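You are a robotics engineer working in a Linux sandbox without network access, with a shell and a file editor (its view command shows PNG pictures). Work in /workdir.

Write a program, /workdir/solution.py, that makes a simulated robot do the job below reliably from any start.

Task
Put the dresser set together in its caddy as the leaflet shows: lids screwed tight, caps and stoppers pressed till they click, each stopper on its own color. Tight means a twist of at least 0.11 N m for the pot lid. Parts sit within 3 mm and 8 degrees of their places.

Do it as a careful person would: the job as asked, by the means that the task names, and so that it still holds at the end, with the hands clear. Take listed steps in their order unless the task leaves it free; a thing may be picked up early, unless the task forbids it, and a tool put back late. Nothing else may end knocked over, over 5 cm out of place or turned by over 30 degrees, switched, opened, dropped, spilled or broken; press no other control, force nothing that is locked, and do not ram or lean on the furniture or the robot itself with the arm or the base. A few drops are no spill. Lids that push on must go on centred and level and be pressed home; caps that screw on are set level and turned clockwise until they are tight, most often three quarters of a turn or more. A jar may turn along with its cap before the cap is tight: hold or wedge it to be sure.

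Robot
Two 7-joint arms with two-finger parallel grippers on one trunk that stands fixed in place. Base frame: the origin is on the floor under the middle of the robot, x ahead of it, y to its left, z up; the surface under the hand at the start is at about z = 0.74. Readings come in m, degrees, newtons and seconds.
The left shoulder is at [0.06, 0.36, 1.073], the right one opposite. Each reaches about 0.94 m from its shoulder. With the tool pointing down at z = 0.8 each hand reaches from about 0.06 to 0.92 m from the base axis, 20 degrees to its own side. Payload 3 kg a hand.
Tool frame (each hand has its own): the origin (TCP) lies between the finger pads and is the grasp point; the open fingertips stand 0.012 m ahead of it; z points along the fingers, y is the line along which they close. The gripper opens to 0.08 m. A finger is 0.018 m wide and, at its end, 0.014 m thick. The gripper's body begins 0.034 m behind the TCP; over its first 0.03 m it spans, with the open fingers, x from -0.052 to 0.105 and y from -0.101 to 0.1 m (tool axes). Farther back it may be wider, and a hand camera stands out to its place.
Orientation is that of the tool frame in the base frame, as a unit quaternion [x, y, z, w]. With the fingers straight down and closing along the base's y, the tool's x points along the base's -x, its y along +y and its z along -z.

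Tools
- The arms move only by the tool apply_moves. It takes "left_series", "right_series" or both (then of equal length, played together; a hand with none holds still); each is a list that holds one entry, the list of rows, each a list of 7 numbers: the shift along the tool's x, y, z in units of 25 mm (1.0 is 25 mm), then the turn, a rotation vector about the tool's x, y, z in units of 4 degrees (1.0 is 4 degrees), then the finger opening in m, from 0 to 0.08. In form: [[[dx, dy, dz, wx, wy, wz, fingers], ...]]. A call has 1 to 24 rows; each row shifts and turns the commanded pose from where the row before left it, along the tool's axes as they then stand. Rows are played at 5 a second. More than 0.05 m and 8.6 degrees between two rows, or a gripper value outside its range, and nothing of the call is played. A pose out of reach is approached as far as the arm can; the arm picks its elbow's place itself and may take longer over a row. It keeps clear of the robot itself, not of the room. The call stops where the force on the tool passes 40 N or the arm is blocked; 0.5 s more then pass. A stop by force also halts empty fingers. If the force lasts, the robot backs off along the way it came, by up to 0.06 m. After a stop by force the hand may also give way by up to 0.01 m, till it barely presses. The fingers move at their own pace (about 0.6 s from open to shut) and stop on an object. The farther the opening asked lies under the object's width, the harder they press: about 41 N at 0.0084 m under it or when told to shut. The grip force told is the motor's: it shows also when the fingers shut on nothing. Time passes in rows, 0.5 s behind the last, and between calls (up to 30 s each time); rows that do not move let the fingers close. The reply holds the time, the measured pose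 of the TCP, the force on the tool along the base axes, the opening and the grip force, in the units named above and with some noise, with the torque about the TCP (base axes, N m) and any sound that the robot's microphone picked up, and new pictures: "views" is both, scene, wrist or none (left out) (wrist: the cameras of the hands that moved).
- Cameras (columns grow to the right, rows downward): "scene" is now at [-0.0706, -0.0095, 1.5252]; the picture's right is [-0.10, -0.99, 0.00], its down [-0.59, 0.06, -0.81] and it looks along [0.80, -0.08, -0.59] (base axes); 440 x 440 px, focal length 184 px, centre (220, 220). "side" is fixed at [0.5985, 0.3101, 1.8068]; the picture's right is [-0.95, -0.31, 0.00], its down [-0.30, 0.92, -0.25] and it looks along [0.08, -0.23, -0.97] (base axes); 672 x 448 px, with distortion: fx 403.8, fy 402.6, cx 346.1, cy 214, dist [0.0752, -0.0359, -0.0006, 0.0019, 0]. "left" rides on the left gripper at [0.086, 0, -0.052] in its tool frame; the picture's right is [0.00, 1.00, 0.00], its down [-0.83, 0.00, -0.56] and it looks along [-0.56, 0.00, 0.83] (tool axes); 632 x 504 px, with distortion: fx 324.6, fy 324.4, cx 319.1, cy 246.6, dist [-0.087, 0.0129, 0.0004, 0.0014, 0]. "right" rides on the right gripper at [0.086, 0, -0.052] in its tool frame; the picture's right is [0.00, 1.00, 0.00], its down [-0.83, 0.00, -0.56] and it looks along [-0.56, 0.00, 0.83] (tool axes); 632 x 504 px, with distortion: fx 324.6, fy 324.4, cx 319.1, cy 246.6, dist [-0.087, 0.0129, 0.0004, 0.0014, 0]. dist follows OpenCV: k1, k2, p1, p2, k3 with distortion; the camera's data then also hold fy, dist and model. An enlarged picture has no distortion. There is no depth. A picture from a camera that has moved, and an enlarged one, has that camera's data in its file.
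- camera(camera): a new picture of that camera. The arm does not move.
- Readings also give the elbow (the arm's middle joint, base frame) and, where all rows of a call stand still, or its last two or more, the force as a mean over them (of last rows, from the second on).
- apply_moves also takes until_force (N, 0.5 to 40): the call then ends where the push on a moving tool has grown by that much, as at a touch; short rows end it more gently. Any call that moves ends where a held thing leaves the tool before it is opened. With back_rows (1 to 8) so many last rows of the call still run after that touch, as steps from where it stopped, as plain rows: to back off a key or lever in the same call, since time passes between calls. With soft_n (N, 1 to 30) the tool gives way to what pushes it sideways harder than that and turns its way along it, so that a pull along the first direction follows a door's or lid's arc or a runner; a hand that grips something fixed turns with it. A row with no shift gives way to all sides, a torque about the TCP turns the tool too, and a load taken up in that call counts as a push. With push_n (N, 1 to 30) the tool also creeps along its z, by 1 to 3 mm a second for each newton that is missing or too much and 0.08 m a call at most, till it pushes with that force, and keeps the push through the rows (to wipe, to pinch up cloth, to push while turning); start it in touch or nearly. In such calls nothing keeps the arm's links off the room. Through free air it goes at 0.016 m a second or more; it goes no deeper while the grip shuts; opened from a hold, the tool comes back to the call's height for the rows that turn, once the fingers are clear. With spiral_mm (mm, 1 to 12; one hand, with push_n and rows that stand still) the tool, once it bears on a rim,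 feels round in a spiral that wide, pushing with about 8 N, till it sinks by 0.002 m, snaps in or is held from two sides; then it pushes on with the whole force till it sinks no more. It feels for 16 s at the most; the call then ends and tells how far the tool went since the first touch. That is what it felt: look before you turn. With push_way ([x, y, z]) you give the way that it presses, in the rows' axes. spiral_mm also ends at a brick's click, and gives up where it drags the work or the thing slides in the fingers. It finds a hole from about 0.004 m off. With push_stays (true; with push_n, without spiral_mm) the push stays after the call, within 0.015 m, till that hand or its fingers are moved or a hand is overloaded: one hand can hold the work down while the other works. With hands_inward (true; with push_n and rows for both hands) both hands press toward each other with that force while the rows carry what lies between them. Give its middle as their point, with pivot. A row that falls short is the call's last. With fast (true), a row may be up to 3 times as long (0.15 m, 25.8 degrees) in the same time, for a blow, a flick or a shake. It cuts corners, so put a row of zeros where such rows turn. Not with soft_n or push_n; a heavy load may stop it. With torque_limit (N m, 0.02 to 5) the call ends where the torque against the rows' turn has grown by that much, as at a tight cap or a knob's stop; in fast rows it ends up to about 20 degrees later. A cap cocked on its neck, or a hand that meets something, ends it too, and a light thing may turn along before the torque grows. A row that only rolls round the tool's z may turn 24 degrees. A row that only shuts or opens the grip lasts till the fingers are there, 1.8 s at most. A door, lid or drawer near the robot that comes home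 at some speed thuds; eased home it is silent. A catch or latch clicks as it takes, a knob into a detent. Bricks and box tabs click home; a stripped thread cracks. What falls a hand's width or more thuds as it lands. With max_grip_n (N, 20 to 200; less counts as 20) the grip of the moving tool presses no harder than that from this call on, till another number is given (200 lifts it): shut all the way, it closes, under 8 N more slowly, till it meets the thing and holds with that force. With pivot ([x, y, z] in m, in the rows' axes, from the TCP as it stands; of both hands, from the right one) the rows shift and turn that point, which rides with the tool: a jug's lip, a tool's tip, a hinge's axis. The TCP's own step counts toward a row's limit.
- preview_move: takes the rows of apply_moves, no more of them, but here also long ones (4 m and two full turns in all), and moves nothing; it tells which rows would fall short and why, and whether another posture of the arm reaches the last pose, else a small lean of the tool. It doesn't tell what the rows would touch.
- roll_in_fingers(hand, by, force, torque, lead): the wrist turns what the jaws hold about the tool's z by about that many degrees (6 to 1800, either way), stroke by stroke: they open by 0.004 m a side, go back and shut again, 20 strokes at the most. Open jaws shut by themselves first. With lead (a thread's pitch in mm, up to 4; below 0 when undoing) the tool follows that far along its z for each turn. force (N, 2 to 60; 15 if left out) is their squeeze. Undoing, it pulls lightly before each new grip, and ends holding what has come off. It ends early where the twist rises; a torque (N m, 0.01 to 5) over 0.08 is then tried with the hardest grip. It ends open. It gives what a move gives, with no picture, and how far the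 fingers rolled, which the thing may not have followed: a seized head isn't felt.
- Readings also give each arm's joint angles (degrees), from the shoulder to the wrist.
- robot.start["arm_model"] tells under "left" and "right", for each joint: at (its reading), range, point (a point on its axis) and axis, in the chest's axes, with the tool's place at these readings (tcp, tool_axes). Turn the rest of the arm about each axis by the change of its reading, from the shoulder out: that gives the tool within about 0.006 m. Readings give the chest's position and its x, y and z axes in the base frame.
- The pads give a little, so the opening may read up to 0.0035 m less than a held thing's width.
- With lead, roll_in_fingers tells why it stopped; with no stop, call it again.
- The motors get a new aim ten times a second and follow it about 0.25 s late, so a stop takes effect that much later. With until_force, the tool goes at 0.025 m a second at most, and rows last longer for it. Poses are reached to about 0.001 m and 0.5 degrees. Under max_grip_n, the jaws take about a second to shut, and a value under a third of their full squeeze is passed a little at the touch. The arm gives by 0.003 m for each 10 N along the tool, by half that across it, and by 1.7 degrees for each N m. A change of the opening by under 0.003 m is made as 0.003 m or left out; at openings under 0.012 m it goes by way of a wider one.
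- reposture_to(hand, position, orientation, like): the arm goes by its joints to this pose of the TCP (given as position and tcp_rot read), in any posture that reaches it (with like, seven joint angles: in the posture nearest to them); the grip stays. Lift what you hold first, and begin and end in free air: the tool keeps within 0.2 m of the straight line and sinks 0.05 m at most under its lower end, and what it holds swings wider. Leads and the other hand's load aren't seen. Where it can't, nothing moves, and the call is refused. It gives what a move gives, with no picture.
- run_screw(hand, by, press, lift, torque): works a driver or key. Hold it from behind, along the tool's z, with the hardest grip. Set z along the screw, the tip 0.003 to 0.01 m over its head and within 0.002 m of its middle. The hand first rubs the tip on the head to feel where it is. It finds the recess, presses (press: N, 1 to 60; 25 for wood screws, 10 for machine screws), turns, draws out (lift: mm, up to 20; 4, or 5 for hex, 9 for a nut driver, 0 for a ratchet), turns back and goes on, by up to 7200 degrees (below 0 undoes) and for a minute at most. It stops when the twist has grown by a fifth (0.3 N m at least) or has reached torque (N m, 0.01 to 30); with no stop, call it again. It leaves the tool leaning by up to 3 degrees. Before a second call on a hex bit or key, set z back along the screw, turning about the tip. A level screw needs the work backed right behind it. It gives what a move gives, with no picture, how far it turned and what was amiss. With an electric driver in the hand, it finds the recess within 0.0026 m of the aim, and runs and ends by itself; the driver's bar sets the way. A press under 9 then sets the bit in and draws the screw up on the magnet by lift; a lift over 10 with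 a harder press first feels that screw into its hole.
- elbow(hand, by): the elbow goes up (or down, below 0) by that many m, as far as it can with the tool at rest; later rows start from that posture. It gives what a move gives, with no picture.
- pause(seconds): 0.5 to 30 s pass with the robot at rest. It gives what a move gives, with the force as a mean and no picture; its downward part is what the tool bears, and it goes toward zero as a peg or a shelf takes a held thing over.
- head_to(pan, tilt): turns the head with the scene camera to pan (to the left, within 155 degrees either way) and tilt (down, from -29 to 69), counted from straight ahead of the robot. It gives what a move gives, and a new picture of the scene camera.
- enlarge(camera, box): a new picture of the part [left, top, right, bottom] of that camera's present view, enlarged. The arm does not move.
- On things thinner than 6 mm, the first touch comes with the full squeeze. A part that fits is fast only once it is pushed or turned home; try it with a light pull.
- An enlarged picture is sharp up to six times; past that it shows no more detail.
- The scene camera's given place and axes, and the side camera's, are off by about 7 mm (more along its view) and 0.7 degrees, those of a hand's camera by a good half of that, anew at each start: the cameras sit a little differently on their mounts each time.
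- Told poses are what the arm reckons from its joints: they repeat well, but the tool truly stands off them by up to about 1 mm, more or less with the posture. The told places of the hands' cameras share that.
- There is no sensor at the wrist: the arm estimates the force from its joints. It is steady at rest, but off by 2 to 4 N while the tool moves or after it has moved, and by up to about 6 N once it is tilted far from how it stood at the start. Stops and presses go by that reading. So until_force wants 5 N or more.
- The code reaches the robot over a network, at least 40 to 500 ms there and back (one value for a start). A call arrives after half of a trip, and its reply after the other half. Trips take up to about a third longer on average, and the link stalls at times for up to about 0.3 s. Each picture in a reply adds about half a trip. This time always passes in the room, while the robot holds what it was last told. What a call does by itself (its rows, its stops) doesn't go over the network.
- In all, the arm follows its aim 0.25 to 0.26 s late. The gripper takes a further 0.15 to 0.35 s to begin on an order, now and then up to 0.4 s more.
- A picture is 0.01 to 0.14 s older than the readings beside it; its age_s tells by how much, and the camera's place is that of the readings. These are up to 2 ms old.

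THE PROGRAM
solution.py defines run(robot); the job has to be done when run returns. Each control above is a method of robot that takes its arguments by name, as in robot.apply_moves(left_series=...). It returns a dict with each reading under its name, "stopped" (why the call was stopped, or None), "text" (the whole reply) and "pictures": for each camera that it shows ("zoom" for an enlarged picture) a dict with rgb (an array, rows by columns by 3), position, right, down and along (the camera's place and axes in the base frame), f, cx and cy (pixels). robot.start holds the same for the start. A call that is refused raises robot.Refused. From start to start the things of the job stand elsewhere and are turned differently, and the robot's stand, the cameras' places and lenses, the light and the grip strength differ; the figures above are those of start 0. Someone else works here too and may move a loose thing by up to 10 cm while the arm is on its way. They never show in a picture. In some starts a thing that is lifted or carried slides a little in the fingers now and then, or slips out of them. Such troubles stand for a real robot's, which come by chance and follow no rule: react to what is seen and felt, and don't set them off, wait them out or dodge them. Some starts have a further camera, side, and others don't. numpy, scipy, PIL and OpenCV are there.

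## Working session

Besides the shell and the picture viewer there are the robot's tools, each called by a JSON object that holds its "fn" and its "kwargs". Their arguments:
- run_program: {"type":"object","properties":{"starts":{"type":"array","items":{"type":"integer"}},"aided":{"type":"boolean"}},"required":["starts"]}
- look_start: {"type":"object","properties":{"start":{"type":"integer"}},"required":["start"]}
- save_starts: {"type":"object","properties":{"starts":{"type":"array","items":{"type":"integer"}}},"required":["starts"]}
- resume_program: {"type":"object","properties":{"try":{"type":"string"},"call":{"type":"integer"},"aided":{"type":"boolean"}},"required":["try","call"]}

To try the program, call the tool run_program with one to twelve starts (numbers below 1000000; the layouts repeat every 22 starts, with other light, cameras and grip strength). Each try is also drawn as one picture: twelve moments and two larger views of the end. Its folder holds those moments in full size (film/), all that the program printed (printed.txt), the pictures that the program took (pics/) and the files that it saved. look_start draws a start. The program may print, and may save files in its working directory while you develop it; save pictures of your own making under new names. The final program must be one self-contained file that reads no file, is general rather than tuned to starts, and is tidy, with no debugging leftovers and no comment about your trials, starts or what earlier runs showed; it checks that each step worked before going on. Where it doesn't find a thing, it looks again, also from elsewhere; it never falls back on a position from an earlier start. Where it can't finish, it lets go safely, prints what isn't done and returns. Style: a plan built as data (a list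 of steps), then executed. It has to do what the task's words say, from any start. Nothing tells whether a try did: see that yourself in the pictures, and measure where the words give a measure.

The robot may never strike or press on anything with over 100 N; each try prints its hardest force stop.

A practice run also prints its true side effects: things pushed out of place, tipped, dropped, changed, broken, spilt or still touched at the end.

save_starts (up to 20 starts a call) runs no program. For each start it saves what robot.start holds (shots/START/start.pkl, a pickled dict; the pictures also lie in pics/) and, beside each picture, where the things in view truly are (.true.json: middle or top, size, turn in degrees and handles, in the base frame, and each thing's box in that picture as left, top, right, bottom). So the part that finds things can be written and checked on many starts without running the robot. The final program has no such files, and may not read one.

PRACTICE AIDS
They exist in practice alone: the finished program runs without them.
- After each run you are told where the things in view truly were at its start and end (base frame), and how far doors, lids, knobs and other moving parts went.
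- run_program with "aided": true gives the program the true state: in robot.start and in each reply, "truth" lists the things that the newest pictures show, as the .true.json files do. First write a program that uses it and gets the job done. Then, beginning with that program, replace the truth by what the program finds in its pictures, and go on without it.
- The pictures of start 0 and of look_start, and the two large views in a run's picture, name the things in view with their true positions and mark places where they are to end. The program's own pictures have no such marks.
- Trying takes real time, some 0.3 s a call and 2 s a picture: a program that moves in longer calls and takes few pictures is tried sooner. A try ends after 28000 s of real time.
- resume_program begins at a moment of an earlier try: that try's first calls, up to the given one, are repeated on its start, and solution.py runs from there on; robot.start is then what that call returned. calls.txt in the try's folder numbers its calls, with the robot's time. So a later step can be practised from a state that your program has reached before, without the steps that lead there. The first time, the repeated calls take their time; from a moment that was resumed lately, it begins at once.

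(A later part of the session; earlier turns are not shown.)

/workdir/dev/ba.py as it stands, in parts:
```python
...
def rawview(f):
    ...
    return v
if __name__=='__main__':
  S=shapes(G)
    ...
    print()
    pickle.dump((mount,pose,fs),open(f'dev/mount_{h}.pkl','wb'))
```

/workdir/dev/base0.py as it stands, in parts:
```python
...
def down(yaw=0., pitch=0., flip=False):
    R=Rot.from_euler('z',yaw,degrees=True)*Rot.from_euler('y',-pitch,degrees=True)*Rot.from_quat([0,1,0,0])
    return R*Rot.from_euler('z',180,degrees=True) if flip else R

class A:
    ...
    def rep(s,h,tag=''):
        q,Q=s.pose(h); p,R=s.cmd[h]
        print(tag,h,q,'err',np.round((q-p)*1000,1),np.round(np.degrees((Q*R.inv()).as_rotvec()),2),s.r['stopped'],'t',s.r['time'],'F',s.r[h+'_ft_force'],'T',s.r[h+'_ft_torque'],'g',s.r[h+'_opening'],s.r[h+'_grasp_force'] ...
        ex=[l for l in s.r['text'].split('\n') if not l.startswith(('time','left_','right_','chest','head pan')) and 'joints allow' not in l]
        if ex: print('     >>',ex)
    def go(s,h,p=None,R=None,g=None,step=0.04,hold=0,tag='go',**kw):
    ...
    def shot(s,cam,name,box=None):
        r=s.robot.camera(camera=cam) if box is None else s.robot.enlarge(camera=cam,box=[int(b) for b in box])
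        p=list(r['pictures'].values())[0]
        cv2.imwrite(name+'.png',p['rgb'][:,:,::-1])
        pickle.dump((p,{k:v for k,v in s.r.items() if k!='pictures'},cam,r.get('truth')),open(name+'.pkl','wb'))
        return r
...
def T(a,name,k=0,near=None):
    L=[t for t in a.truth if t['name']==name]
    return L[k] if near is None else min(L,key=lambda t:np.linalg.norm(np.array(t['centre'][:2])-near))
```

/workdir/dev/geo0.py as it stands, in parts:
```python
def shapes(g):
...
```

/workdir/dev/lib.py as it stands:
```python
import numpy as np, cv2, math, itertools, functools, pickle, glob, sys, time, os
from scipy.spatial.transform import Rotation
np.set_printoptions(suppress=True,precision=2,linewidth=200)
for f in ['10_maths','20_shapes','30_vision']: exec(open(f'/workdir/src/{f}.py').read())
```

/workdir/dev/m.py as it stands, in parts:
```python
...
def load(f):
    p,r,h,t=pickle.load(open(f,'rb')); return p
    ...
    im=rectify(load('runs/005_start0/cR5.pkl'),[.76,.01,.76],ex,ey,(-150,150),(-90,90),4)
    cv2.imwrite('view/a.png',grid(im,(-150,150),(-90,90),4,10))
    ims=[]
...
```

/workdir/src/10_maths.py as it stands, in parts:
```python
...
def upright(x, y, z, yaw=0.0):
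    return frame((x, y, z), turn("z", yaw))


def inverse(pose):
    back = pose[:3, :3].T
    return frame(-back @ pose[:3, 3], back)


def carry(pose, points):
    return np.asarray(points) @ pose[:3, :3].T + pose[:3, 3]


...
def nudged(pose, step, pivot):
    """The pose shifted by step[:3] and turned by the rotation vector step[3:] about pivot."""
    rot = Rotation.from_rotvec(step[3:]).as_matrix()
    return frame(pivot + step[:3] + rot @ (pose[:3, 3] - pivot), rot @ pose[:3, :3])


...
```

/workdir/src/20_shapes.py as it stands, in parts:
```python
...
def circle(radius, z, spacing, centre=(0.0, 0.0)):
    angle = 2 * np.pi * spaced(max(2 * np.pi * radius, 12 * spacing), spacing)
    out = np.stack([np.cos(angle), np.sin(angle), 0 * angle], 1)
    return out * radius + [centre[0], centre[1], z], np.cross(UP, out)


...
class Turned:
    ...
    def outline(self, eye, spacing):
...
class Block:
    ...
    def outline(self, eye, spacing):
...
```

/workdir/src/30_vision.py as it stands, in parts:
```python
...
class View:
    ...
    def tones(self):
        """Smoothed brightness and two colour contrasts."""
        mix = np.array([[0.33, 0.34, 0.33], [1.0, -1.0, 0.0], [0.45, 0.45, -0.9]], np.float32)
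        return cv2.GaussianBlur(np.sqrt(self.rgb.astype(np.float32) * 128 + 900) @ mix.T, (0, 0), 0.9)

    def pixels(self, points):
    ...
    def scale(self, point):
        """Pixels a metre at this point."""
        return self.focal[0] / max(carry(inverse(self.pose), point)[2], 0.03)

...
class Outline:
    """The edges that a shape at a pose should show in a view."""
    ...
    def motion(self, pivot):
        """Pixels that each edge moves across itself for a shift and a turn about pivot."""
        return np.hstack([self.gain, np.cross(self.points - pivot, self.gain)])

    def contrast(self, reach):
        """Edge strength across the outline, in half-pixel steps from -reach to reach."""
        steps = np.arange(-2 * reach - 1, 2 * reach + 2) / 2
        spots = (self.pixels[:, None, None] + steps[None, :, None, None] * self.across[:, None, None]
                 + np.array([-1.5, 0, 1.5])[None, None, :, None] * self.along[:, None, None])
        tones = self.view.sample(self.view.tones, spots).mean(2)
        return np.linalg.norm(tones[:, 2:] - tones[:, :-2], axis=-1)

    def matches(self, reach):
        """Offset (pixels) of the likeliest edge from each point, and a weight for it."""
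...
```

```bash
cd /workdir; cat > dev/ba2.py <<'E'
import sys; sys.argv=[sys.argv[0],'tcp']+sys.argv[1:]
exec(open('dev/ba.py').read().split("if __name__")[0])
from scipy.spatial import cKDTree
def draw(v,items,s=1):
    im=cv2.resize(v.rgb[:,:,::-1].copy(),None,fx=s,fy=s,interpolation=cv2.INTER_CUBIC)
    for o in items:
        for u in o.pixels: cv2.circle(im,tuple(np.round(((u+.5)*s-.5)*16).astype(int)),8,(0,255,0),-1,cv2.LINE_AA,4)
    return im
def ba(G,things,V,free,mounts,fitmount=False,reaches=(10,8,6,4,3,3,2,2,2),zs=1e-2):
    G=dict(G); n=len(things); hs=['left','right']
    for reach in reaches:
        S=shapes(G); SP=[shapes({**G,k:G[k]+0.1}) for k in free]
        N=6*n+12+len(free); Js=[];Rs=[];Ws=[];outs={}
        for v in V:
            v.pose=v.told@mounts[v.h]; rc=reach*(v.focal[0]/324)**.5
            for i,(kind,pose) in enumerate(things):
                others=[(S[k],p) for j,(k,p) in enumerate(things) if j!=i and not(kind in('board','caddy') and 0)]
                o=Outline(v,S[kind],pose,others,samples=90)
                if len(o)<10: continue
                outs.setdefault(v.name,[]).append(o)
                off,w=o.matches(rc); J=np.zeros((len(o),N)); J[:,6*i:6*i+6]=o.motion(pose[:3,3])
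                Jc=-o.motion(v.pose[:3,3]); Rm=v.pose[:3,:3]; c=6*n+6*hs.index(v.h)
                J[:,c:c+6]=np.hstack([Jc[:,:3]@Rm,Jc[:,3:]@Rm])
                eye=carry(inverse(pose),v.pose[:3,3]); sp=max(2.0/v.scale(carry(pose,S[kind].middle)),S[kind].size/90)
                for k,s2 in enumerate(SP):
                    P=np.vstack([p for s in s2[kind].solids for p,t in s.outline(eye,sp)])
                    P0=np.vstack([p for s in S[kind].solids for p,t in s.outline(eye,sp)])
                    if P.shape==P0.shape and np.allclose(P,P0): continue
                    d,idx=cKDTree(P).query(o.local)
                    dd=np.sum((v.pixels(carry(pose,P[idx]))-o.pixels)*o.across,1)/0.1
                    J[:,6*n+12+k]=np.clip(dd,-1.2*v.scale(pose[:3,3])*MM*1.5,1.2*v.scale(pose[:3,3])*MM*1.5)
                Js.append(J);Rs.append(off);Ws.append(np.c_[w,np.full(len(w),rc)])
        J=np.vstack(Js);r=np.concatenate(Rs);W=np.vstack(Ws)
        sig=np.r_[np.tile([.01,.01,zs,1e-6,1e-6,.1],n),np.full(12,1e-2 if fitmount else 1e-9),np.full(len(free),0.3 if reach<=6 else 1e-4)]
        for i,(kind,_) in enumerate(things):
            if kind=='caddy': sig[6*i+3:6*i+5]=.01
        x=np.zeros(N)
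        for _ in range(5):
            w=W[:,0]/(1+((r-J@x)/(W[:,1]/4))**2)
            x=np.linalg.solve(J.T@(J*w[:,None])+np.diag(1/sig**2),J.T@(w*r))
        things=[(k,nudged(p,x[6*i:6*i+6],p[:3,3])) for i,(k,p) in enumerate(things)]
        for j,h in enumerate(hs): mounts[h]=mounts[h]@nudged(np.eye(4),x[6*n+6*j:6*n+6*j+6],np.zeros(3))
        for k,name in enumerate(free): G[name]+=x[6*n+12+k]
    print('med res',np.median(np.abs(r-J@x)[W[:,0]>.5]))
    print({k:round(float(G[k]),2) for k in free})
    for k,p in things: print('  ',k,p[:3,3]*1000,np.degrees(Rotation.from_matrix(p[:3,:3]).as_euler('xyz')))
    if fitmount:
        for h in hs: print('  ',h,mounts[h][:3,3]*1000,np.degrees(Rotation.from_matrix(mounts[h][:3,:3]).as_rotvec()))
    return G,things,outs
def views(pat): return [rawview(f) for f in sorted(glob.glob(f'runs/005_start0/{pat}.pkl'))]
if __name__=='__main__':
    mounts={h:pickle.load(open(f'dev/mount_{h}.pkl','rb'))[0] for h in('left','right')}
    for pat in ('cR*','cL*'):
        V=views(pat)
        G2,th,outs=ba(G,[('caddy',upright(.7594,.0107,.742,-115.3))],V,'cw cd ch bx by pw bd gw gd px py potw lx ly ld'.split(),mounts,True,reaches=(8,6,5,4,3,3,3,2,2,2,2))
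        if pat=='cR*':
            cv2.imwrite('view/a.png',np.hstack([draw(v,outs[v.name],1.5) for v in (V[1],V[7])]))
    pickle.dump(mounts,open('dev/mounts0.pkl','wb'))
E
time python3 dev/ba2.py
```

```text
med res 0.1879214459140712
{'cw': 270.0, 'cd': 150.0, 'ch': 18.53, 'bx': 85.06, 'by': 33.14, 'pw': 39.5, 'bd': 43.22, 'gw': 51.31, 'gd': 29.81, 'px': 92.12, 'py': -36.06, 'potw': 45.55, 'lx': 22.03, 'ly': -36.03, 'ld': 19.73}
   caddy [760.38  10.4  743.85] [   0.09   -0.01 -115.33]
   left [ 0.8  -1.71 -8.95] [0.27 0.08 0.62]
   right [-4.51 -3.47 -0.15] [-0.24  0.38 -0.53]
med res 0.22368797916040356
{'cw': 270.32, 'cd': 149.8, 'ch': 18.67, 'bx': 85.1, 'by': 33.18, 'pw': 39.2, 'bd': 42.96, 'gw': 51.08, 'gd': 29.42, 'px': 92.23, 'py': -36.08, 'potw': 45.41, 'lx': 22.05, 'ly': -35.93, 'ld': 19.4}
   caddy [760.21  11.05 744.65] [   0.11    0.09 -115.54]
   left [ 0.07 -1.43 -6.99] [0.27 0.19 0.48]
   right [-4.51 -3.47 -0.15] [-0.24  0.38 -0.53]
real	0m7.006s
user	0m9.309s
sys	0m0.118s
```

View /workdir/view/a.png

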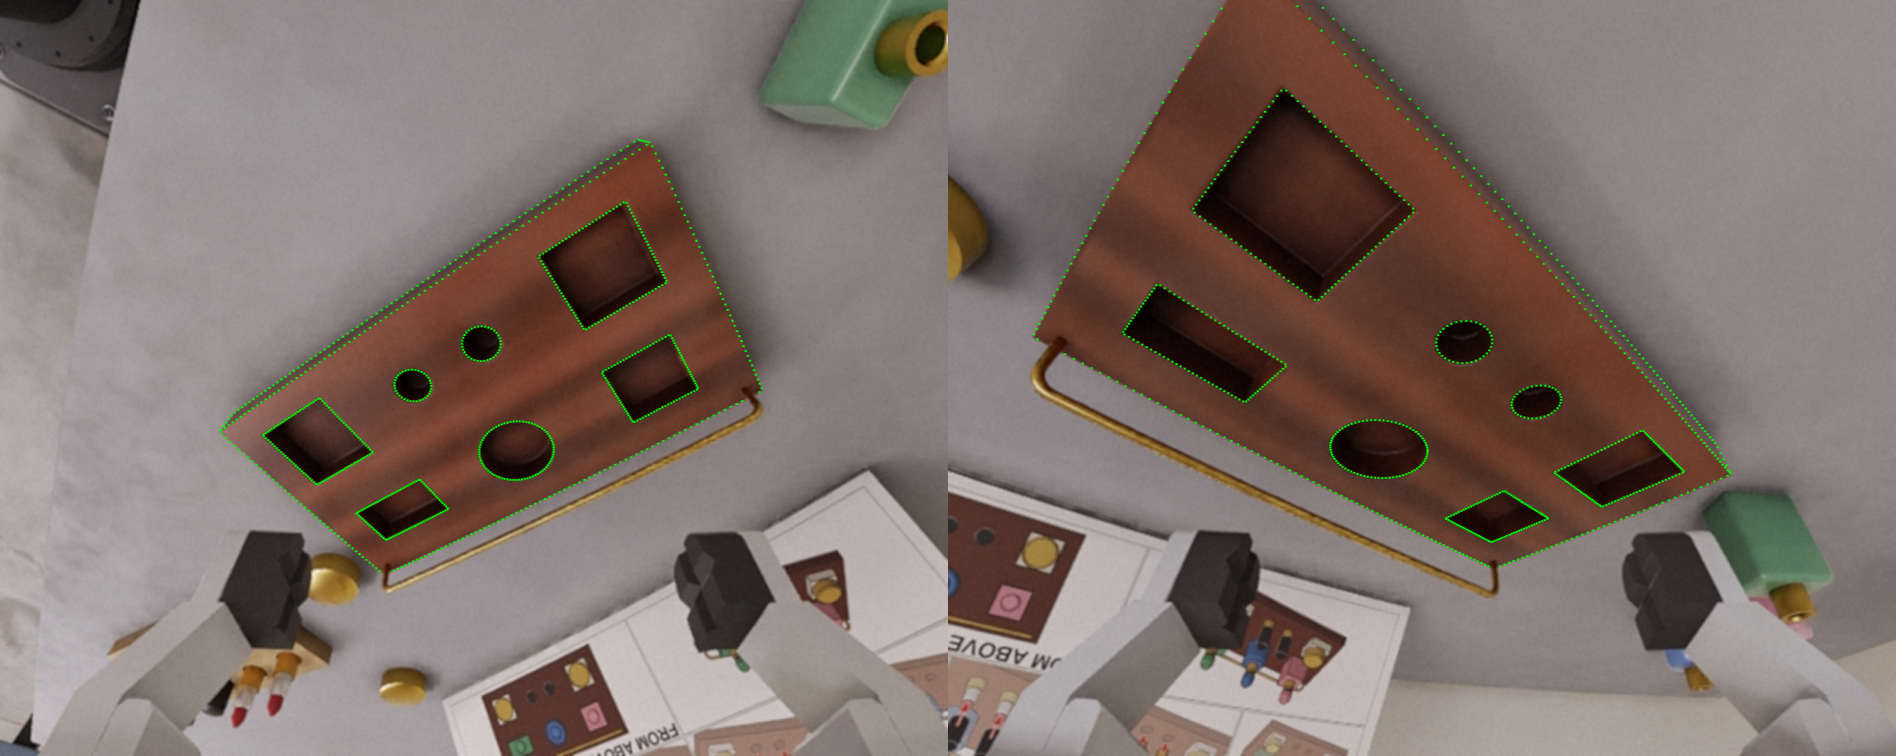

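```bash
cd /workdir; cat > dev/ba3.py <<'E'
exec(open('dev/ba2.py').read().split("if __name__")[0])
G.update({'cw': 270.0, 'cd': 150.0, 'ch': 20, 'bx': 85., 'by': 33., 'pw': 39.5, 'bd': 43.4, 'gw': 51.4, 'gd': 29.6, 'px': 92., 'py': -36., 'potw': 45.5, 'lx': 22., 'ly': -36., 'ld': 20})
mix = np.array([[0.33, 0.34, 0.33], [1.0, -1.0, 0.0], [0.45, 0.45, -0.9]], np.float32)
for gam in (1,1.6,2.2):
  print('gamma',gam)
  for pat in ('cR*','cL*'):
    mounts=pickle.load(open('dev/mounts0.pkl','rb'))
    V=views(pat)
    for v in V: v.tones=cv2.GaussianBlur(((v.rgb.astype('f4')/100)**gam*100/gam*(1.3 if gam>1 else 1))@mix.T,(0,0),0.9)
    ba(G,[('caddy',upright(.7603,.0107,.7425,-115.4))],V,'ch bx by pw bd gw gd px py potw lx ly ld'.split(),mounts,True,reaches=(4,3,3,3,2,2,2,2))
E
time python3 dev/ba3.py
```

```text
Traceback (most recent call last):
  File "/workdir/dev/ba3.py", line 1, in <module>
    exec(open('dev/ba2.py').read().split("if __name__")[0])
    ~~~~^^^^^^^^^^^^^^^^^^^^^^^^^^^^^^^^^^^^^^^^^^^^^^^^^^^
  File "<string>", line 2
    exec(open('dev/ba.py').read().split("
                                        ^
SyntaxError: unterminated string literal (detected at line 2)

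real	0m0.026s
user	0m0.021s
sys	0m0.004s
```

```bash
cd /workdir; sed -i "1s/.*/exec(open('dev\/ba2.py').read().rsplit('if __name__',1)[0])/" dev/ba3.py; time python3 dev/ba3.py
```

```text
gamma 1
med res 0.17886140958686225
{'ch': 18.86, 'bx': 85.04, 'by': 33.08, 'pw': 39.73, 'bd': 43.44, 'gw': 51.45, 'gd': 29.99, 'px': 92.11, 'py': -36.08, 'potw': 45.78, 'lx': 22.02, 'ly': -36.08, 'ld': 20.0}
   caddy [760.39  10.36 743.61] [   0.09   -0.   -115.32]
   left [ 0.07 -1.43 -6.99] [0.27 0.19 0.48]
   right [-4.47 -3.39 -0.14] [-0.23  0.37 -0.54]
med res 0.2035193919878497
{'ch': 18.81, 'bx': 85.06, 'by': 33.07, 'pw': 39.49, 'bd': 43.26, 'gw': 51.42, 'gd': 29.75, 'px': 92.13, 'py': -36.14, 'potw': 45.66, 'lx': 22.03, 'ly': -36.04, 'ld': 19.79}
   caddy [760.25  11.   744.64] [   0.02    0.09 -115.53]
   left [ 0.08 -1.26 -6.89] [0.3  0.18 0.47]
   right [-4.51 -3.47 -0.15] [-0.24  0.38 -0.53]
gamma 1.6
med res 0.1727741980458072
{'ch': 19.25, 'bx': 85.02, 'by': 33.02, 'pw': 40.03, 'bd': 43.7, 'gw': 51.62, 'gd': 30.2, 'px': 92.12, 'py': -36.11, 'potw': 46.05, 'lx': 22.01, 'ly': -36.13, 'ld': 20.35}
   caddy [760.38  10.31 743.33] [   0.09    0.01 -115.32]
   left [ 0.07 -1.43 -6.99] [0.27 0.19 0.48]
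   right [-4.42 -3.28 -0.17] [-0.2   0.37 -0.54]
med res 0.19206902345584978
{'ch': 19.21, 'bx': 85.05, 'by': 33.01, 'pw': 39.89, 'bd': 43.6, 'gw': 51.76, 'gd': 30.09, 'px': 92.11, 'py': -36.15, 'potw': 45.96, 'lx': 22.01, 'ly': -36.12, 'ld': 20.26}
   caddy [760.25  10.95 744.38] [   0.03    0.09 -115.52]
   left [ 0.06 -1.16 -6.91] [0.32 0.18 0.47]
   right [-4.51 -3.47 -0.15] [-0.24  0.38 -0.53]
gamma 2.2
med res 0.17628622846498088
{'ch': 19.59, 'bx': 85.0, 'by': 32.97, 'pw': 40.26, 'bd': 43.94, 'gw': 51.77, 'gd': 30.39, 'px': 92.12, 'py': -36.11, 'potw': 46.26, 'lx': 22.01, 'ly': -36.16, 'ld': 20.67}
   caddy [760.37  10.28 743.08] [   0.09    0.02 -115.34]
   left [ 0.07 -1.43 -6.99] [0.27 0.19 0.48]
   right [-4.37 -3.2  -0.2 ] [-0.19  0.36 -0.52]
med res 0.2012615700345251
{'ch': 19.6, 'bx': 85.03, 'by': 32.95, 'pw': 40.21, 'bd': 43.9, 'gw': 52.05, 'gd': 30.37, 'px': 92.11, 'py': -36.16, 'potw': 46.2, 'lx': 22.0, 'ly': -36.18, 'ld': 20.66}
   caddy [760.26  10.91 744.12] [   0.04    0.1  -115.51]
   left [ 0.   -1.06 -6.95] [0.34 0.19 0.47]
   right [-4.51 -3.47 -0.15] [-0.24  0.38 -0.53]
real	0m12.513s
user	0m17.610s
sys	0m0.068s
```

```bash
cd /workdir; python3 - <<'E'
s=open('src/30_vision.py').read()
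s=s.replace('''        """Smoothed brightness and two colour contrasts."""''','''        """Smoothed brightness and two colour contrasts, in linear light so that blur doesn't move an edge."""''')
s=s.replace("np.sqrt(self.rgb.astype(np.float32) * 128 + 900) @ mix.T","(self.rgb.astype(np.float32) / 128) ** 2 @ mix.T")
s=s.replace("""        return np.linalg.norm(tones[:, 2:] - tones[:, :-2], axis=-1)""","""        level = np.sqrt(tones[..., 0].mean(1, keepdims=True) + 0.03)
        return 64 * np.linalg.norm(tones[:, 2:] - tones[:, :-2], axis=-1) / level""")
open('src/30_vision.py','w').write(s)
E
cat >> dev/geo0.py <<'E'
G.update({'cw': 270.0, 'cd': 150.0, 'ch': 20, 'bx': 85., 'by': 33., 'pw': 40, 'bd': 43.8, 'gw': 52, 'gd': 30, 'px': 92., 'py': -36., 'potw': 46, 'lx': 22., 'ly': -36., 'ld': 20.6})
E
cat > dev/ba3.py <<'E'
exec(open('dev/ba2.py').read().rsplit('if __name__',1)[0])
mounts=pickle.load(open('dev/mounts0.pkl','rb'))
for pat in ('cR*','cL*'):
    ba(G,[('caddy',upright(.7603,.0107,.7425,-115.4))],views(pat),[],mounts,True,reaches=(4,3,3,3,2,2,2,2))
pickle.dump(mounts,open('dev/mounts0.pkl','wb'))
ims=[]
V=views('pL*'); g,t,o=ba(G,[('pot',upright(.694,.342,.742,-74))],V,'pot_h pot_r pot_ro pot_ri pot_t pot_w'.split(),mounts,reaches=(12,10,8,6,6,6,4,3,3,2,2,2)); ims+=[draw(v,o[v.name]) for v in V[:3]]
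V=views('tL*'); g,t,o=ba(G,[('pink',upright(.871,.32,.742,-114)),('blue',upright(.944,.306,.742,-114)),('green',upright(.796,.234,.742,-78))],V,'n_r b_h b_t b_r bl_r0 bl_z1 bl_r2 bl_z2 bl_r pk_w gr_w gr_d'.split(),mounts,reaches=(10,10,8,6,6,6,4,3,3,2,2,2)); ims+=[draw(v,o[v.name]) for v in V[1:]]
V=views('bR*'); 
th=[('board',upright(.692,-.346,.741,-117))]+[('stopper',upright(x,y,.746)) for x,y in((.642,-.378),(.687,-.288),(.665,-.333))]+[('cap',upright(x,y,.745)) for x,y in((.709,-.38),(.689,-.419))]+[('lipstick',upright(x,y,.745)) for x,y in((.748,-.301),(.728,-.34))]
g,t,o=ba(G,th,V,'boh cap_r cap_h ls_r ls_h ls_r1 ls_z2 ls_r3 ls_z3 ls_r4 st_r st_z1 st_z2 st_r3 st_z3 st_c'.split(),mounts,reaches=(8,8,6,6,4,3,3,2,2,2)); ims+=[draw(v,o[v.name]) for v in V[:2]]
for k,p in t[1:]: print(k,(inverse(t[0][1])@p)[:3,3]*1000)
V=views('lR*'); g,t,o=ba(G,[('lid',upright(.744,-.189,.741))],V,'lid_r lid_h lid_r1 lid_z1'.split(),mounts,reaches=(10,8,6,6,4,3,3,2,2,2)); ims+=[draw(v,o[v.name]) for v in V[:1]]
cv2.imwrite('view/a.png',np.vstack([np.hstack(ims[i:i+3]) for i in (0,3,6)]))
E
time python3 dev/ba3.py
```

```text
med res 0.2071540430834554
{}
   caddy [760.35  10.3  742.63] [   0.1     0.03 -115.33]
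   left [ 0.07 -1.43 -6.99] [0.27 0.19 0.48]
   right [-4.33 -3.17 -0.13] [-0.18  0.35 -0.51]
med res 0.2159260037622507
{}
   caddy [760.22  10.97 743.7 ] [   0.06    0.1  -115.52]
   left [ 0.1  -1.1  -6.89] [0.33 0.18 0.47]
   right [-4.33 -3.17 -0.13] [-0.18  0.35 -0.51]
med res 0.34307122384138267
{'pot_h': 30.2, 'pot_r': 4.13, 'pot_ro': 17.25, 'pot_ri': 12.99, 'pot_t': 39.08, 'pot_w': 44.1}
   pot [693.9  343.   740.22] [  0.     0.   -73.66]
med res 0.3002322113265071
{'n_r': 9.47, 'b_h': 55.68, 'b_t': 70.79, 'b_r': 4.34, 'bl_r0': 19.0, 'bl_z1': 47.64, 'bl_r2': 18.24, 'bl_z2': 53.72, 'bl_r': 20.81, 'pk_w': 38.15, 'gr_w': 50.02, 'gr_d': 28.25}
   pink [870.32 320.61 740.94] [   0.     -0.   -114.23]
   blue [943.87 307.01 740.81] [   0.      0.   -114.06]
   green [795.52 234.1  740.67] [ -0.     0.   -78.33]
med res 0.3454807769729392
{'boh': 15.94, 'cap_r': 10.42, 'cap_h': 36.5, 'ls_r': 9.42, 'ls_h': 28.4, 'ls_r1': 7.36, 'ls_z2': 45.07, 'ls_r3': 5.77, 'ls_z3': 52.86, 'ls_r4': 2.24, 'st_r': 10.72, 'st_z1': 19.74, 'st_z2': 31.3, 'st_r3': 8.43, 'st_z3': 36.49, 'st_c': 8.75}
   board [ 691.9  -346.43  739.93] [  -0.      0.   -116.51]
   stopper [ 642.78 -377.77  744.62] [ 0.   -0.    0.03]
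   stopper [ 687.38 -288.24  744.45] [ 0.   -0.   -0.02]
   stopper [ 665.1  -332.96  744.49] [ 0. -0. -0.]
   cap [ 708.95 -379.48  744.14] [-0.   -0.   -0.05]
   cap [ 689.29 -418.9   744.18] [-0.   -0.   -0.05]
   lipstick [ 748.16 -300.61  743.56] [ 0.   -0.   -0.03]
   lipstick [ 728.57 -340.01  743.53] [-0.   -0.    0.01]
stopper [ 49.97 -29.97   4.69]
stopper [-50.05 -30.02   4.51]
stopper [ -0.09 -30.     4.56]
cap [21.96 30.    4.21]
cap [66.01 30.02  4.25]
lipstick [-66.12  29.89   3.63]
lipstick [-22.11  29.95   3.59]
med res 0.46740217410804147
{'lid_r': 21.45, 'lid_h': 15.17, 'lid_r1': 17.0, 'lid_z1': 16.5}
   lid [ 743.22 -188.97  739.56] [ 0.   -0.    0.15]
real	0m13.116s
user	0m17.118s
sys	0m0.092s
```

View /workdir/view/a.png

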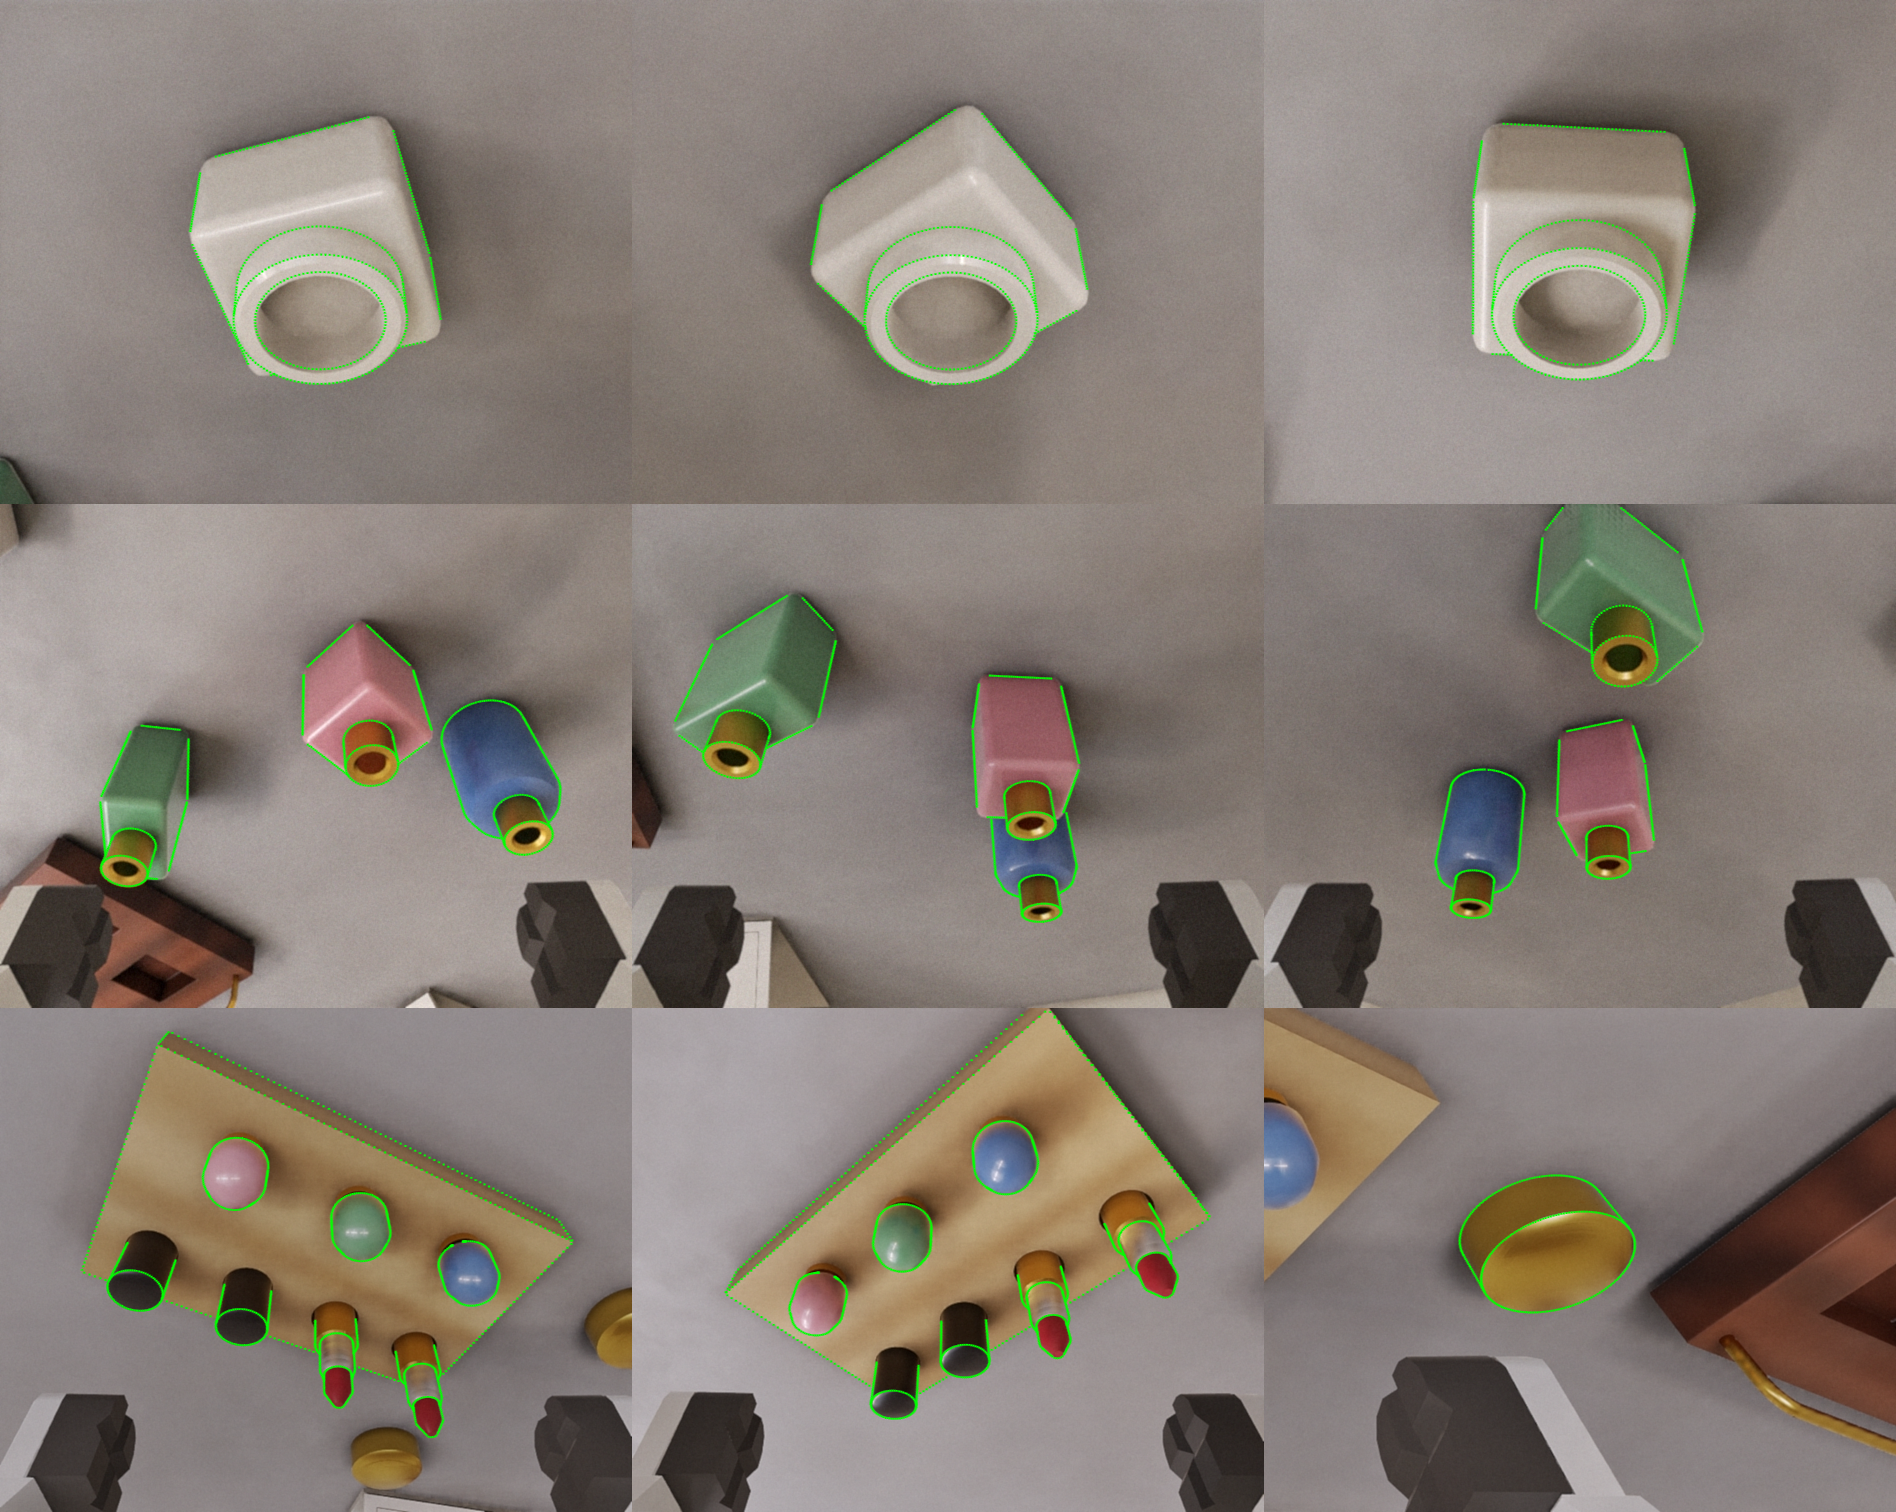

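```bash
cd /workdir; cat >> dev/base0.py <<'E'
def cad(u,v,C=(0.7603,0.0105),yaw=-115.4):
    a=np.radians(yaw); return [C[0]+1e-3*(u*np.cos(a)-v*np.sin(a)),C[1]+1e-3*(u*np.sin(a)+v*np.cos(a))]
def exact(a,h,p,R=None,**kw):
    a.cmd[h]=a.pose(h) if R is None else a.cmd[h]
    a.go(h,p,R,hold=1,**kw); R=a.cmd[h][1]
    for i in range(3):
        q,Q=a.pose(h)
        if np.linalg.norm(q-p)<0.0005: break
        a.cmd[h]=(q,Q); a.go(h,p,R,tag='  fix')
def tr(a,h,name,xy):
    r=a.robot.camera(camera=h)
    t=r['truth']; t=t['things'] if isinstance(t,dict) else t
    L=[x for x in t if x['name']==name]
    if L: print('   TRUTH',min(L,key=lambda x:np.linalg.norm(np.array(x['centre'][:2])-xy)))
def pick(a,h,xy,z,yaw,w,grip=40):
    exact(a,h,[*xy,z+0.07],down(yaw),g=w)
    a.go(h,[*xy,z],step=0.015,hold=1)
    a.go(h,g=0.0,hold=4,max_grip_n=grip)
    a.go(h,[*xy,0.89],step=0.02)
E
cat dev/base0.py > solution.py; cat >> solution.py <<'E'
def run(robot):
    a=A(robot)
    h='left'
    pick(a,h,(0.604,0.2105),0.768,9,0.06)
    xy=cad(92,-36)
    a.go('right',[0.6,-0.4,1.0])
    a.go(h,[*xy,0.89],down(-25.4))
    exact(a,h,[*xy,0.796],down(-25.4))
    a.go(h,[*xy,0.768],step=0.004,until_force=6,tag='seat')
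    a.go(h,tag='zero',hold=2)
    tr(a,h,'cream pot',xy)
    a.go(h,g=0.06,hold=2,tag='open')
    a.go(h,[*xy,0.87],step=0.02)
    tr(a,h,'cream pot',xy)
    # bottle
    pick(a,h,(0.7957,0.2341),0.785,12,0.066)
    bxy=cad(85,33)
    a.go(h,[0.70,0.1,0.89],down(0))
    a.go(h,[0.68,0.1,0.79],step=0.02)
    a.go(h,[0.68,0.1,0.775],step=0.004,until_force=6,tag='table')
    a.go(h,g=0.066,hold=2,tag='open')
    a.go(h,[0.68,0.1,0.88],step=0.02)
    a.go(h,[0.6,0.4,0.95])
    h='right'
    pick(a,h,(0.7435,-0.189),0.753,0,0.06)
    exact(a,h,[*xy,0.812],down(-40))
    a.shot(h,'lid_over')
    a.go(h,[*xy,0.785],step=0.003,until_force=6,tag='lidtouch')
    a.go(h,tag='zero',hold=2)
    tr(a,h,'pot lid',xy)
    a.shot(h,'lid_on')
    a.cmd[h]=a.pose(h)
    for i in range(8):
        a.go(h,R=a.cmd[h][1]*Rot.from_euler('z',15,degrees=True),hold=2,push_n=5,tag='turn')
        a.cmd[h]=(a.pose(h)[0],a.cmd[h][1])
    tr(a,h,'pot lid',xy)
    a.r=robot.roll_in_fingers(hand=h,by=720,force=20,torque=0.2,lead=3); a.rep(h,'roll')
    tr(a,h,'pot lid',xy);tr(a,h,'cream pot',xy);tr(a,h,'dresser caddy',xy)
    a.shot(h,'lid_tight')
    a.cmd[h]=a.pose(h)
    a.go(h,g=0.06,hold=2,tag='open')
    a.go(h,[*xy,0.89],step=0.02)
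    a.go(h,R=down(0))
    # bottle in
    pick(a,h,(0.68,0.1),0.785,0,0.066)
    a.go(h,[*bxy,0.89],down(-25.4))
    exact(a,h,[*bxy,0.813],down(-25.4))
    a.go(h,[*bxy,0.785],step=0.004,until_force=6,tag='seat')
    a.go(h,g=0.066,hold=2,tag='open')
    a.go(h,[*bxy,0.89],step=0.02)
    tr(a,h,'scent bottle',bxy)
    pick(a,h,(0.6651,-0.333),0.771,-26.5,0.036)
    a.go(h,[*bxy,0.89],down(-25.4))
    exact(a,h,[*bxy,0.865],down(-25.4))
    a.shot(h,'stop_over')
    a.go(h,[*bxy,0.83],step=0.003,until_force=6,tag='stoptouch')
    tr(a,h,'bottle stopper',bxy)
    for n in (10,15,20,25,30):
        a.cmd[h]=a.pose(h); a.go(h,hold=5,push_n=n,tag=f'push{n}')
    tr(a,h,'bottle stopper',bxy)
    a.shot(h,'stop_on')
    a.cmd[h]=a.pose(h)
    a.go(h,g=0.036,hold=2,tag='open')
    a.go(h,[*bxy,0.90],step=0.02)
    tr(a,h,'bottle stopper',bxy)
    lxy=cad(22,-36)
    pick(a,h,(0.7482,-0.3006),0.772,-26.5,0.036)
    a.go(h,[*lxy,0.89],down(-25.4))
    exact(a,h,[*lxy,0.797],down(-25.4))
    a.go(h,[*lxy,0.765],step=0.003,until_force=6,tag='seat')
    a.go(h,g=0.03,hold=2,tag='open')
    a.go(h,[*lxy,0.89],step=0.02)
    tr(a,h,'open lipstick',lxy)
    pick(a,h,(0.709,-0.3795),0.775,-26.5,0.036)
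    a.go(h,[*lxy,0.89],down(-25.4))
    exact(a,h,[*lxy,0.846],down(-25.4))
    a.shot(h,'cap_over')
    a.go(h,[*lxy,0.79],step=0.003,until_force=6,tag='captouch')
    tr(a,h,'lipstick cap',lxy)
    for n in (10,15,20,25,30):
        a.cmd[h]=a.pose(h); a.go(h,hold=5,push_n=n,tag=f'push{n}')
    a.shot(h,'cap_on')
    a.cmd[h]=a.pose(h)
    a.go(h,g=0.036,hold=2,tag='open')
    a.go(h,[*lxy,0.90],step=0.02)
    tr(a,h,'lipstick cap',lxy)
E
sed -i "s/,'q',s.r\[h+'_joint angles'\])/)/" solution.py
```

```text
(no output)
```

{"fn": "run_program", "kwargs": {"starts": [0], "aided": true}}

```text
start 0: the program ran to its end; ended at 247 s after 127 calls; force stops 3, the hardest at 40 N; side effects: none; picture: runs/006_start0/film.png
truly, at the start (base frame, m): dresser caddy middle [0.76, 0.01, 0.764], turned -116.0 degrees; scent bottle middle [0.871, 0.32, 0.775], turned -114.0 degrees; scent bottle middle [0.944, 0.306, 0.775], turned -93.0 degrees; scent bottle middle [0.796, 0.234, 0.775], turned -78.0 degrees; cream pot middle [0.604, 0.21, 0.76], turned -81.0 degrees; open lipstick middle [0.748, -0.301, 0.773], turned -117.0 degrees; cream pot middle [0.694, 0.342, 0.76], turned -74.0 degrees; open lipstick middle [0.728, -0.34, 0.773], turned -117.0 degrees; bottle stopper middle [0.642, -0.378, 0.765], turned -117.0 degrees; bottle stopper middle [0.687, -0.288, 0.765], turned -117.0 degrees; bottle stopper middle [0.665, -0.333, 0.765], turned -117.0 degrees; pot lid middle [0.744, -0.189, 0.748], turned -62.0 degrees; lipstick cap middle [0.709, -0.38, 0.763], turned -117.0 degrees; pot lid middle [0.859, -0.305, 0.748], turned -85.0 degrees; lipstick cap middle [0.689, -0.419, 0.763], turned -117.0 degrees; stopper board middle [0.692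, -0.346, 0.748], turned -117.0 degrees
truly, at the end (base frame, m): dresser caddy middle [0.802, 0.332, 0.814], turned -75.0 degrees; scent bottle middle [0.871, 0.32, 0.775], turned -114.0 degrees; scent bottle middle [0.944, 0.306, 0.775], turned -93.0 degrees; scent bottle middle [0.798, 0.23, 0.775], turned -77.0 degrees; cream pot middle [0.604, 0.213, 0.76], turned -74.0 degrees; open lipstick middle [0.72, 0.007, 0.769], turned -116.0 degrees; cream pot middle [0.694, 0.342, 0.76], turned -74.0 degrees; open lipstick middle [0.728, -0.34, 0.773], turned -118.0 degrees; bottle stopper middle [0.642, -0.378, 0.765], turned -117.0 degrees; bottle stopper middle [0.687, -0.288, 0.765], turned -117.0 degrees; bottle stopper middle [0.756, -0.081, 0.76], turned -115.0 degrees; pot lid middle [0.687, -0.06, 0.748], turned 171.0 degrees; lipstick cap middle [0.72, 0.007, 0.787], turned -115.0 degrees; pot lid middle [0.859, -0.305, 0.748], turned -85.0 degrees; lipstick cap middle [0.689, -0.419, 0.763], turned -117.0 degrees; dresser set leaflet middle [1.054, -0.139, 0.873], turned -106.0 degrees
] [ 0.31 -0.19 -0.25] None t 227.9 F [0.2, 0.3, 0.9] T [0.04, -0.04, 0.01] g 0.021 41.0
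     >> ['stops so far: 3, the hardest at 40 N']
  fix right [0.7174 0.0054 0.8458] err [-0.9 -0.7 -0.2] [-0.25 -0.06  0.22] None t 228.7 F [0.8, 0.4, 0.2] T [0.05, 0.07, 0.06] g 0.021 40.7
     >> ['stops so far: 3, the hardest at 40 N']
captouch right [0.7178 0.0059 0.8002] err [-0.5 -0.2 10.2] [-0.25 -0.06  0.22] stopped in row 18 (right hand): the force on the tool changed by as much as was asked; the commanded pose now lies on the row's line, as far along as the tool got t 233.1 F [-0.7, 0.1, 0.7] T [0.09, -0.23, -0.03] g 0.021 40.5
     >> ['stops so far: 3, the hardest at 40 N', "stopped in row 18 (right hand): the force on the tool changed by as much as was asked; the commanded pose now lies on the row's line, as far along as the tool got"]
   TRUTH {'name': 'lipstick cap', 'centre': [0.717, 0.006, 0.788], 'size': [0.021, 0.021, 0.038], 'yaw': -115.0, 'tilt': 0, 'foot_top_z': [0.769, 0.808]}
push10 right [0.7184 0.0061 0.7999] err [ 0.6  0.2 -0.3] [ 0.17 -0.27  0.  ] None t 235.1 F [-1.9, -0.2, 9.9] T [0.01, -0.19, -0.01] g 0.021 40.8
     >> ['stops so far: 3, the hardest at 40 N']
push15 right [0.7187 0.0062 0.7998] err [ 0.3  0.1 -0.1] [0. 0. 0.] None t 237.0 F [-3.8, -1.3, 14.9] T [-0.02, -0.14, 0.0] g 0.021 41.8
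     >> ['stops so far: 3, the hardest at 40 N']
push20 right [0.7191 0.0063 0.799 ] err [ 0.4  0.1 -0.8] [0.02 0.11 0.  ] None t 238.8 F [-4.9, -2.5, 19.0] T [-0.03, 0.01, 0.01] g 0.021 40.7
     >> ['heard: snap', 'stops so far: 3, the hardest at 40 N']
push25 right [0.7196 0.0066 0.799 ] err [0.5 0.3 0. ] [-0.05 -0.22  0.  ] None t 240.6 F [-5.2, -3.0, 23.3] T [-0.1, -0.02, -0.02] g 0.021 40.9
     >> ['stops so far: 3, the hardest at 40 N']
push30 right [0.7202 0.0069 0.7989] err [ 0.6  0.3 -0.1] [ 0.09 -0.14  0.  ] None t 242.4 F [-6.9, -4.1, 29.5] T [-0.15, 0.03, -0.01] g 0.021 41.5
     >> ['stops so far: 3, the hardest at 40 N']
open right [0.7209 0.0071 0.7989] err [0.7 0.2 0. ] [0. 0. 0.] None t 245.3 F [-0.4, 0.6, 0.7] T [0.11, -0.2, -0.05] g 0.036 0.0
     >> ['stops so far: 3, the hardest at 40 N']
go right [0.7166 0.0047 0.8824] err [ -1.7  -1.4 -17.6] [-0.01  0.47 -0.  ] None t 247.2 F [0.3, 0.7, -2.2] T [0.03, -0.05, 0.01] g 0.036 0.0
     >> ['stops so far: 3, the hardest at 40 N']
   TRUTH {'name': 'lipstick cap', 'centre': [0.72, 0.007, 0.787], 'size': [0.021, 0.021, 0.038], 'yaw': -115.0, 'tilt': 0, 'foot_top_z': [0.768, 0.806]}
```

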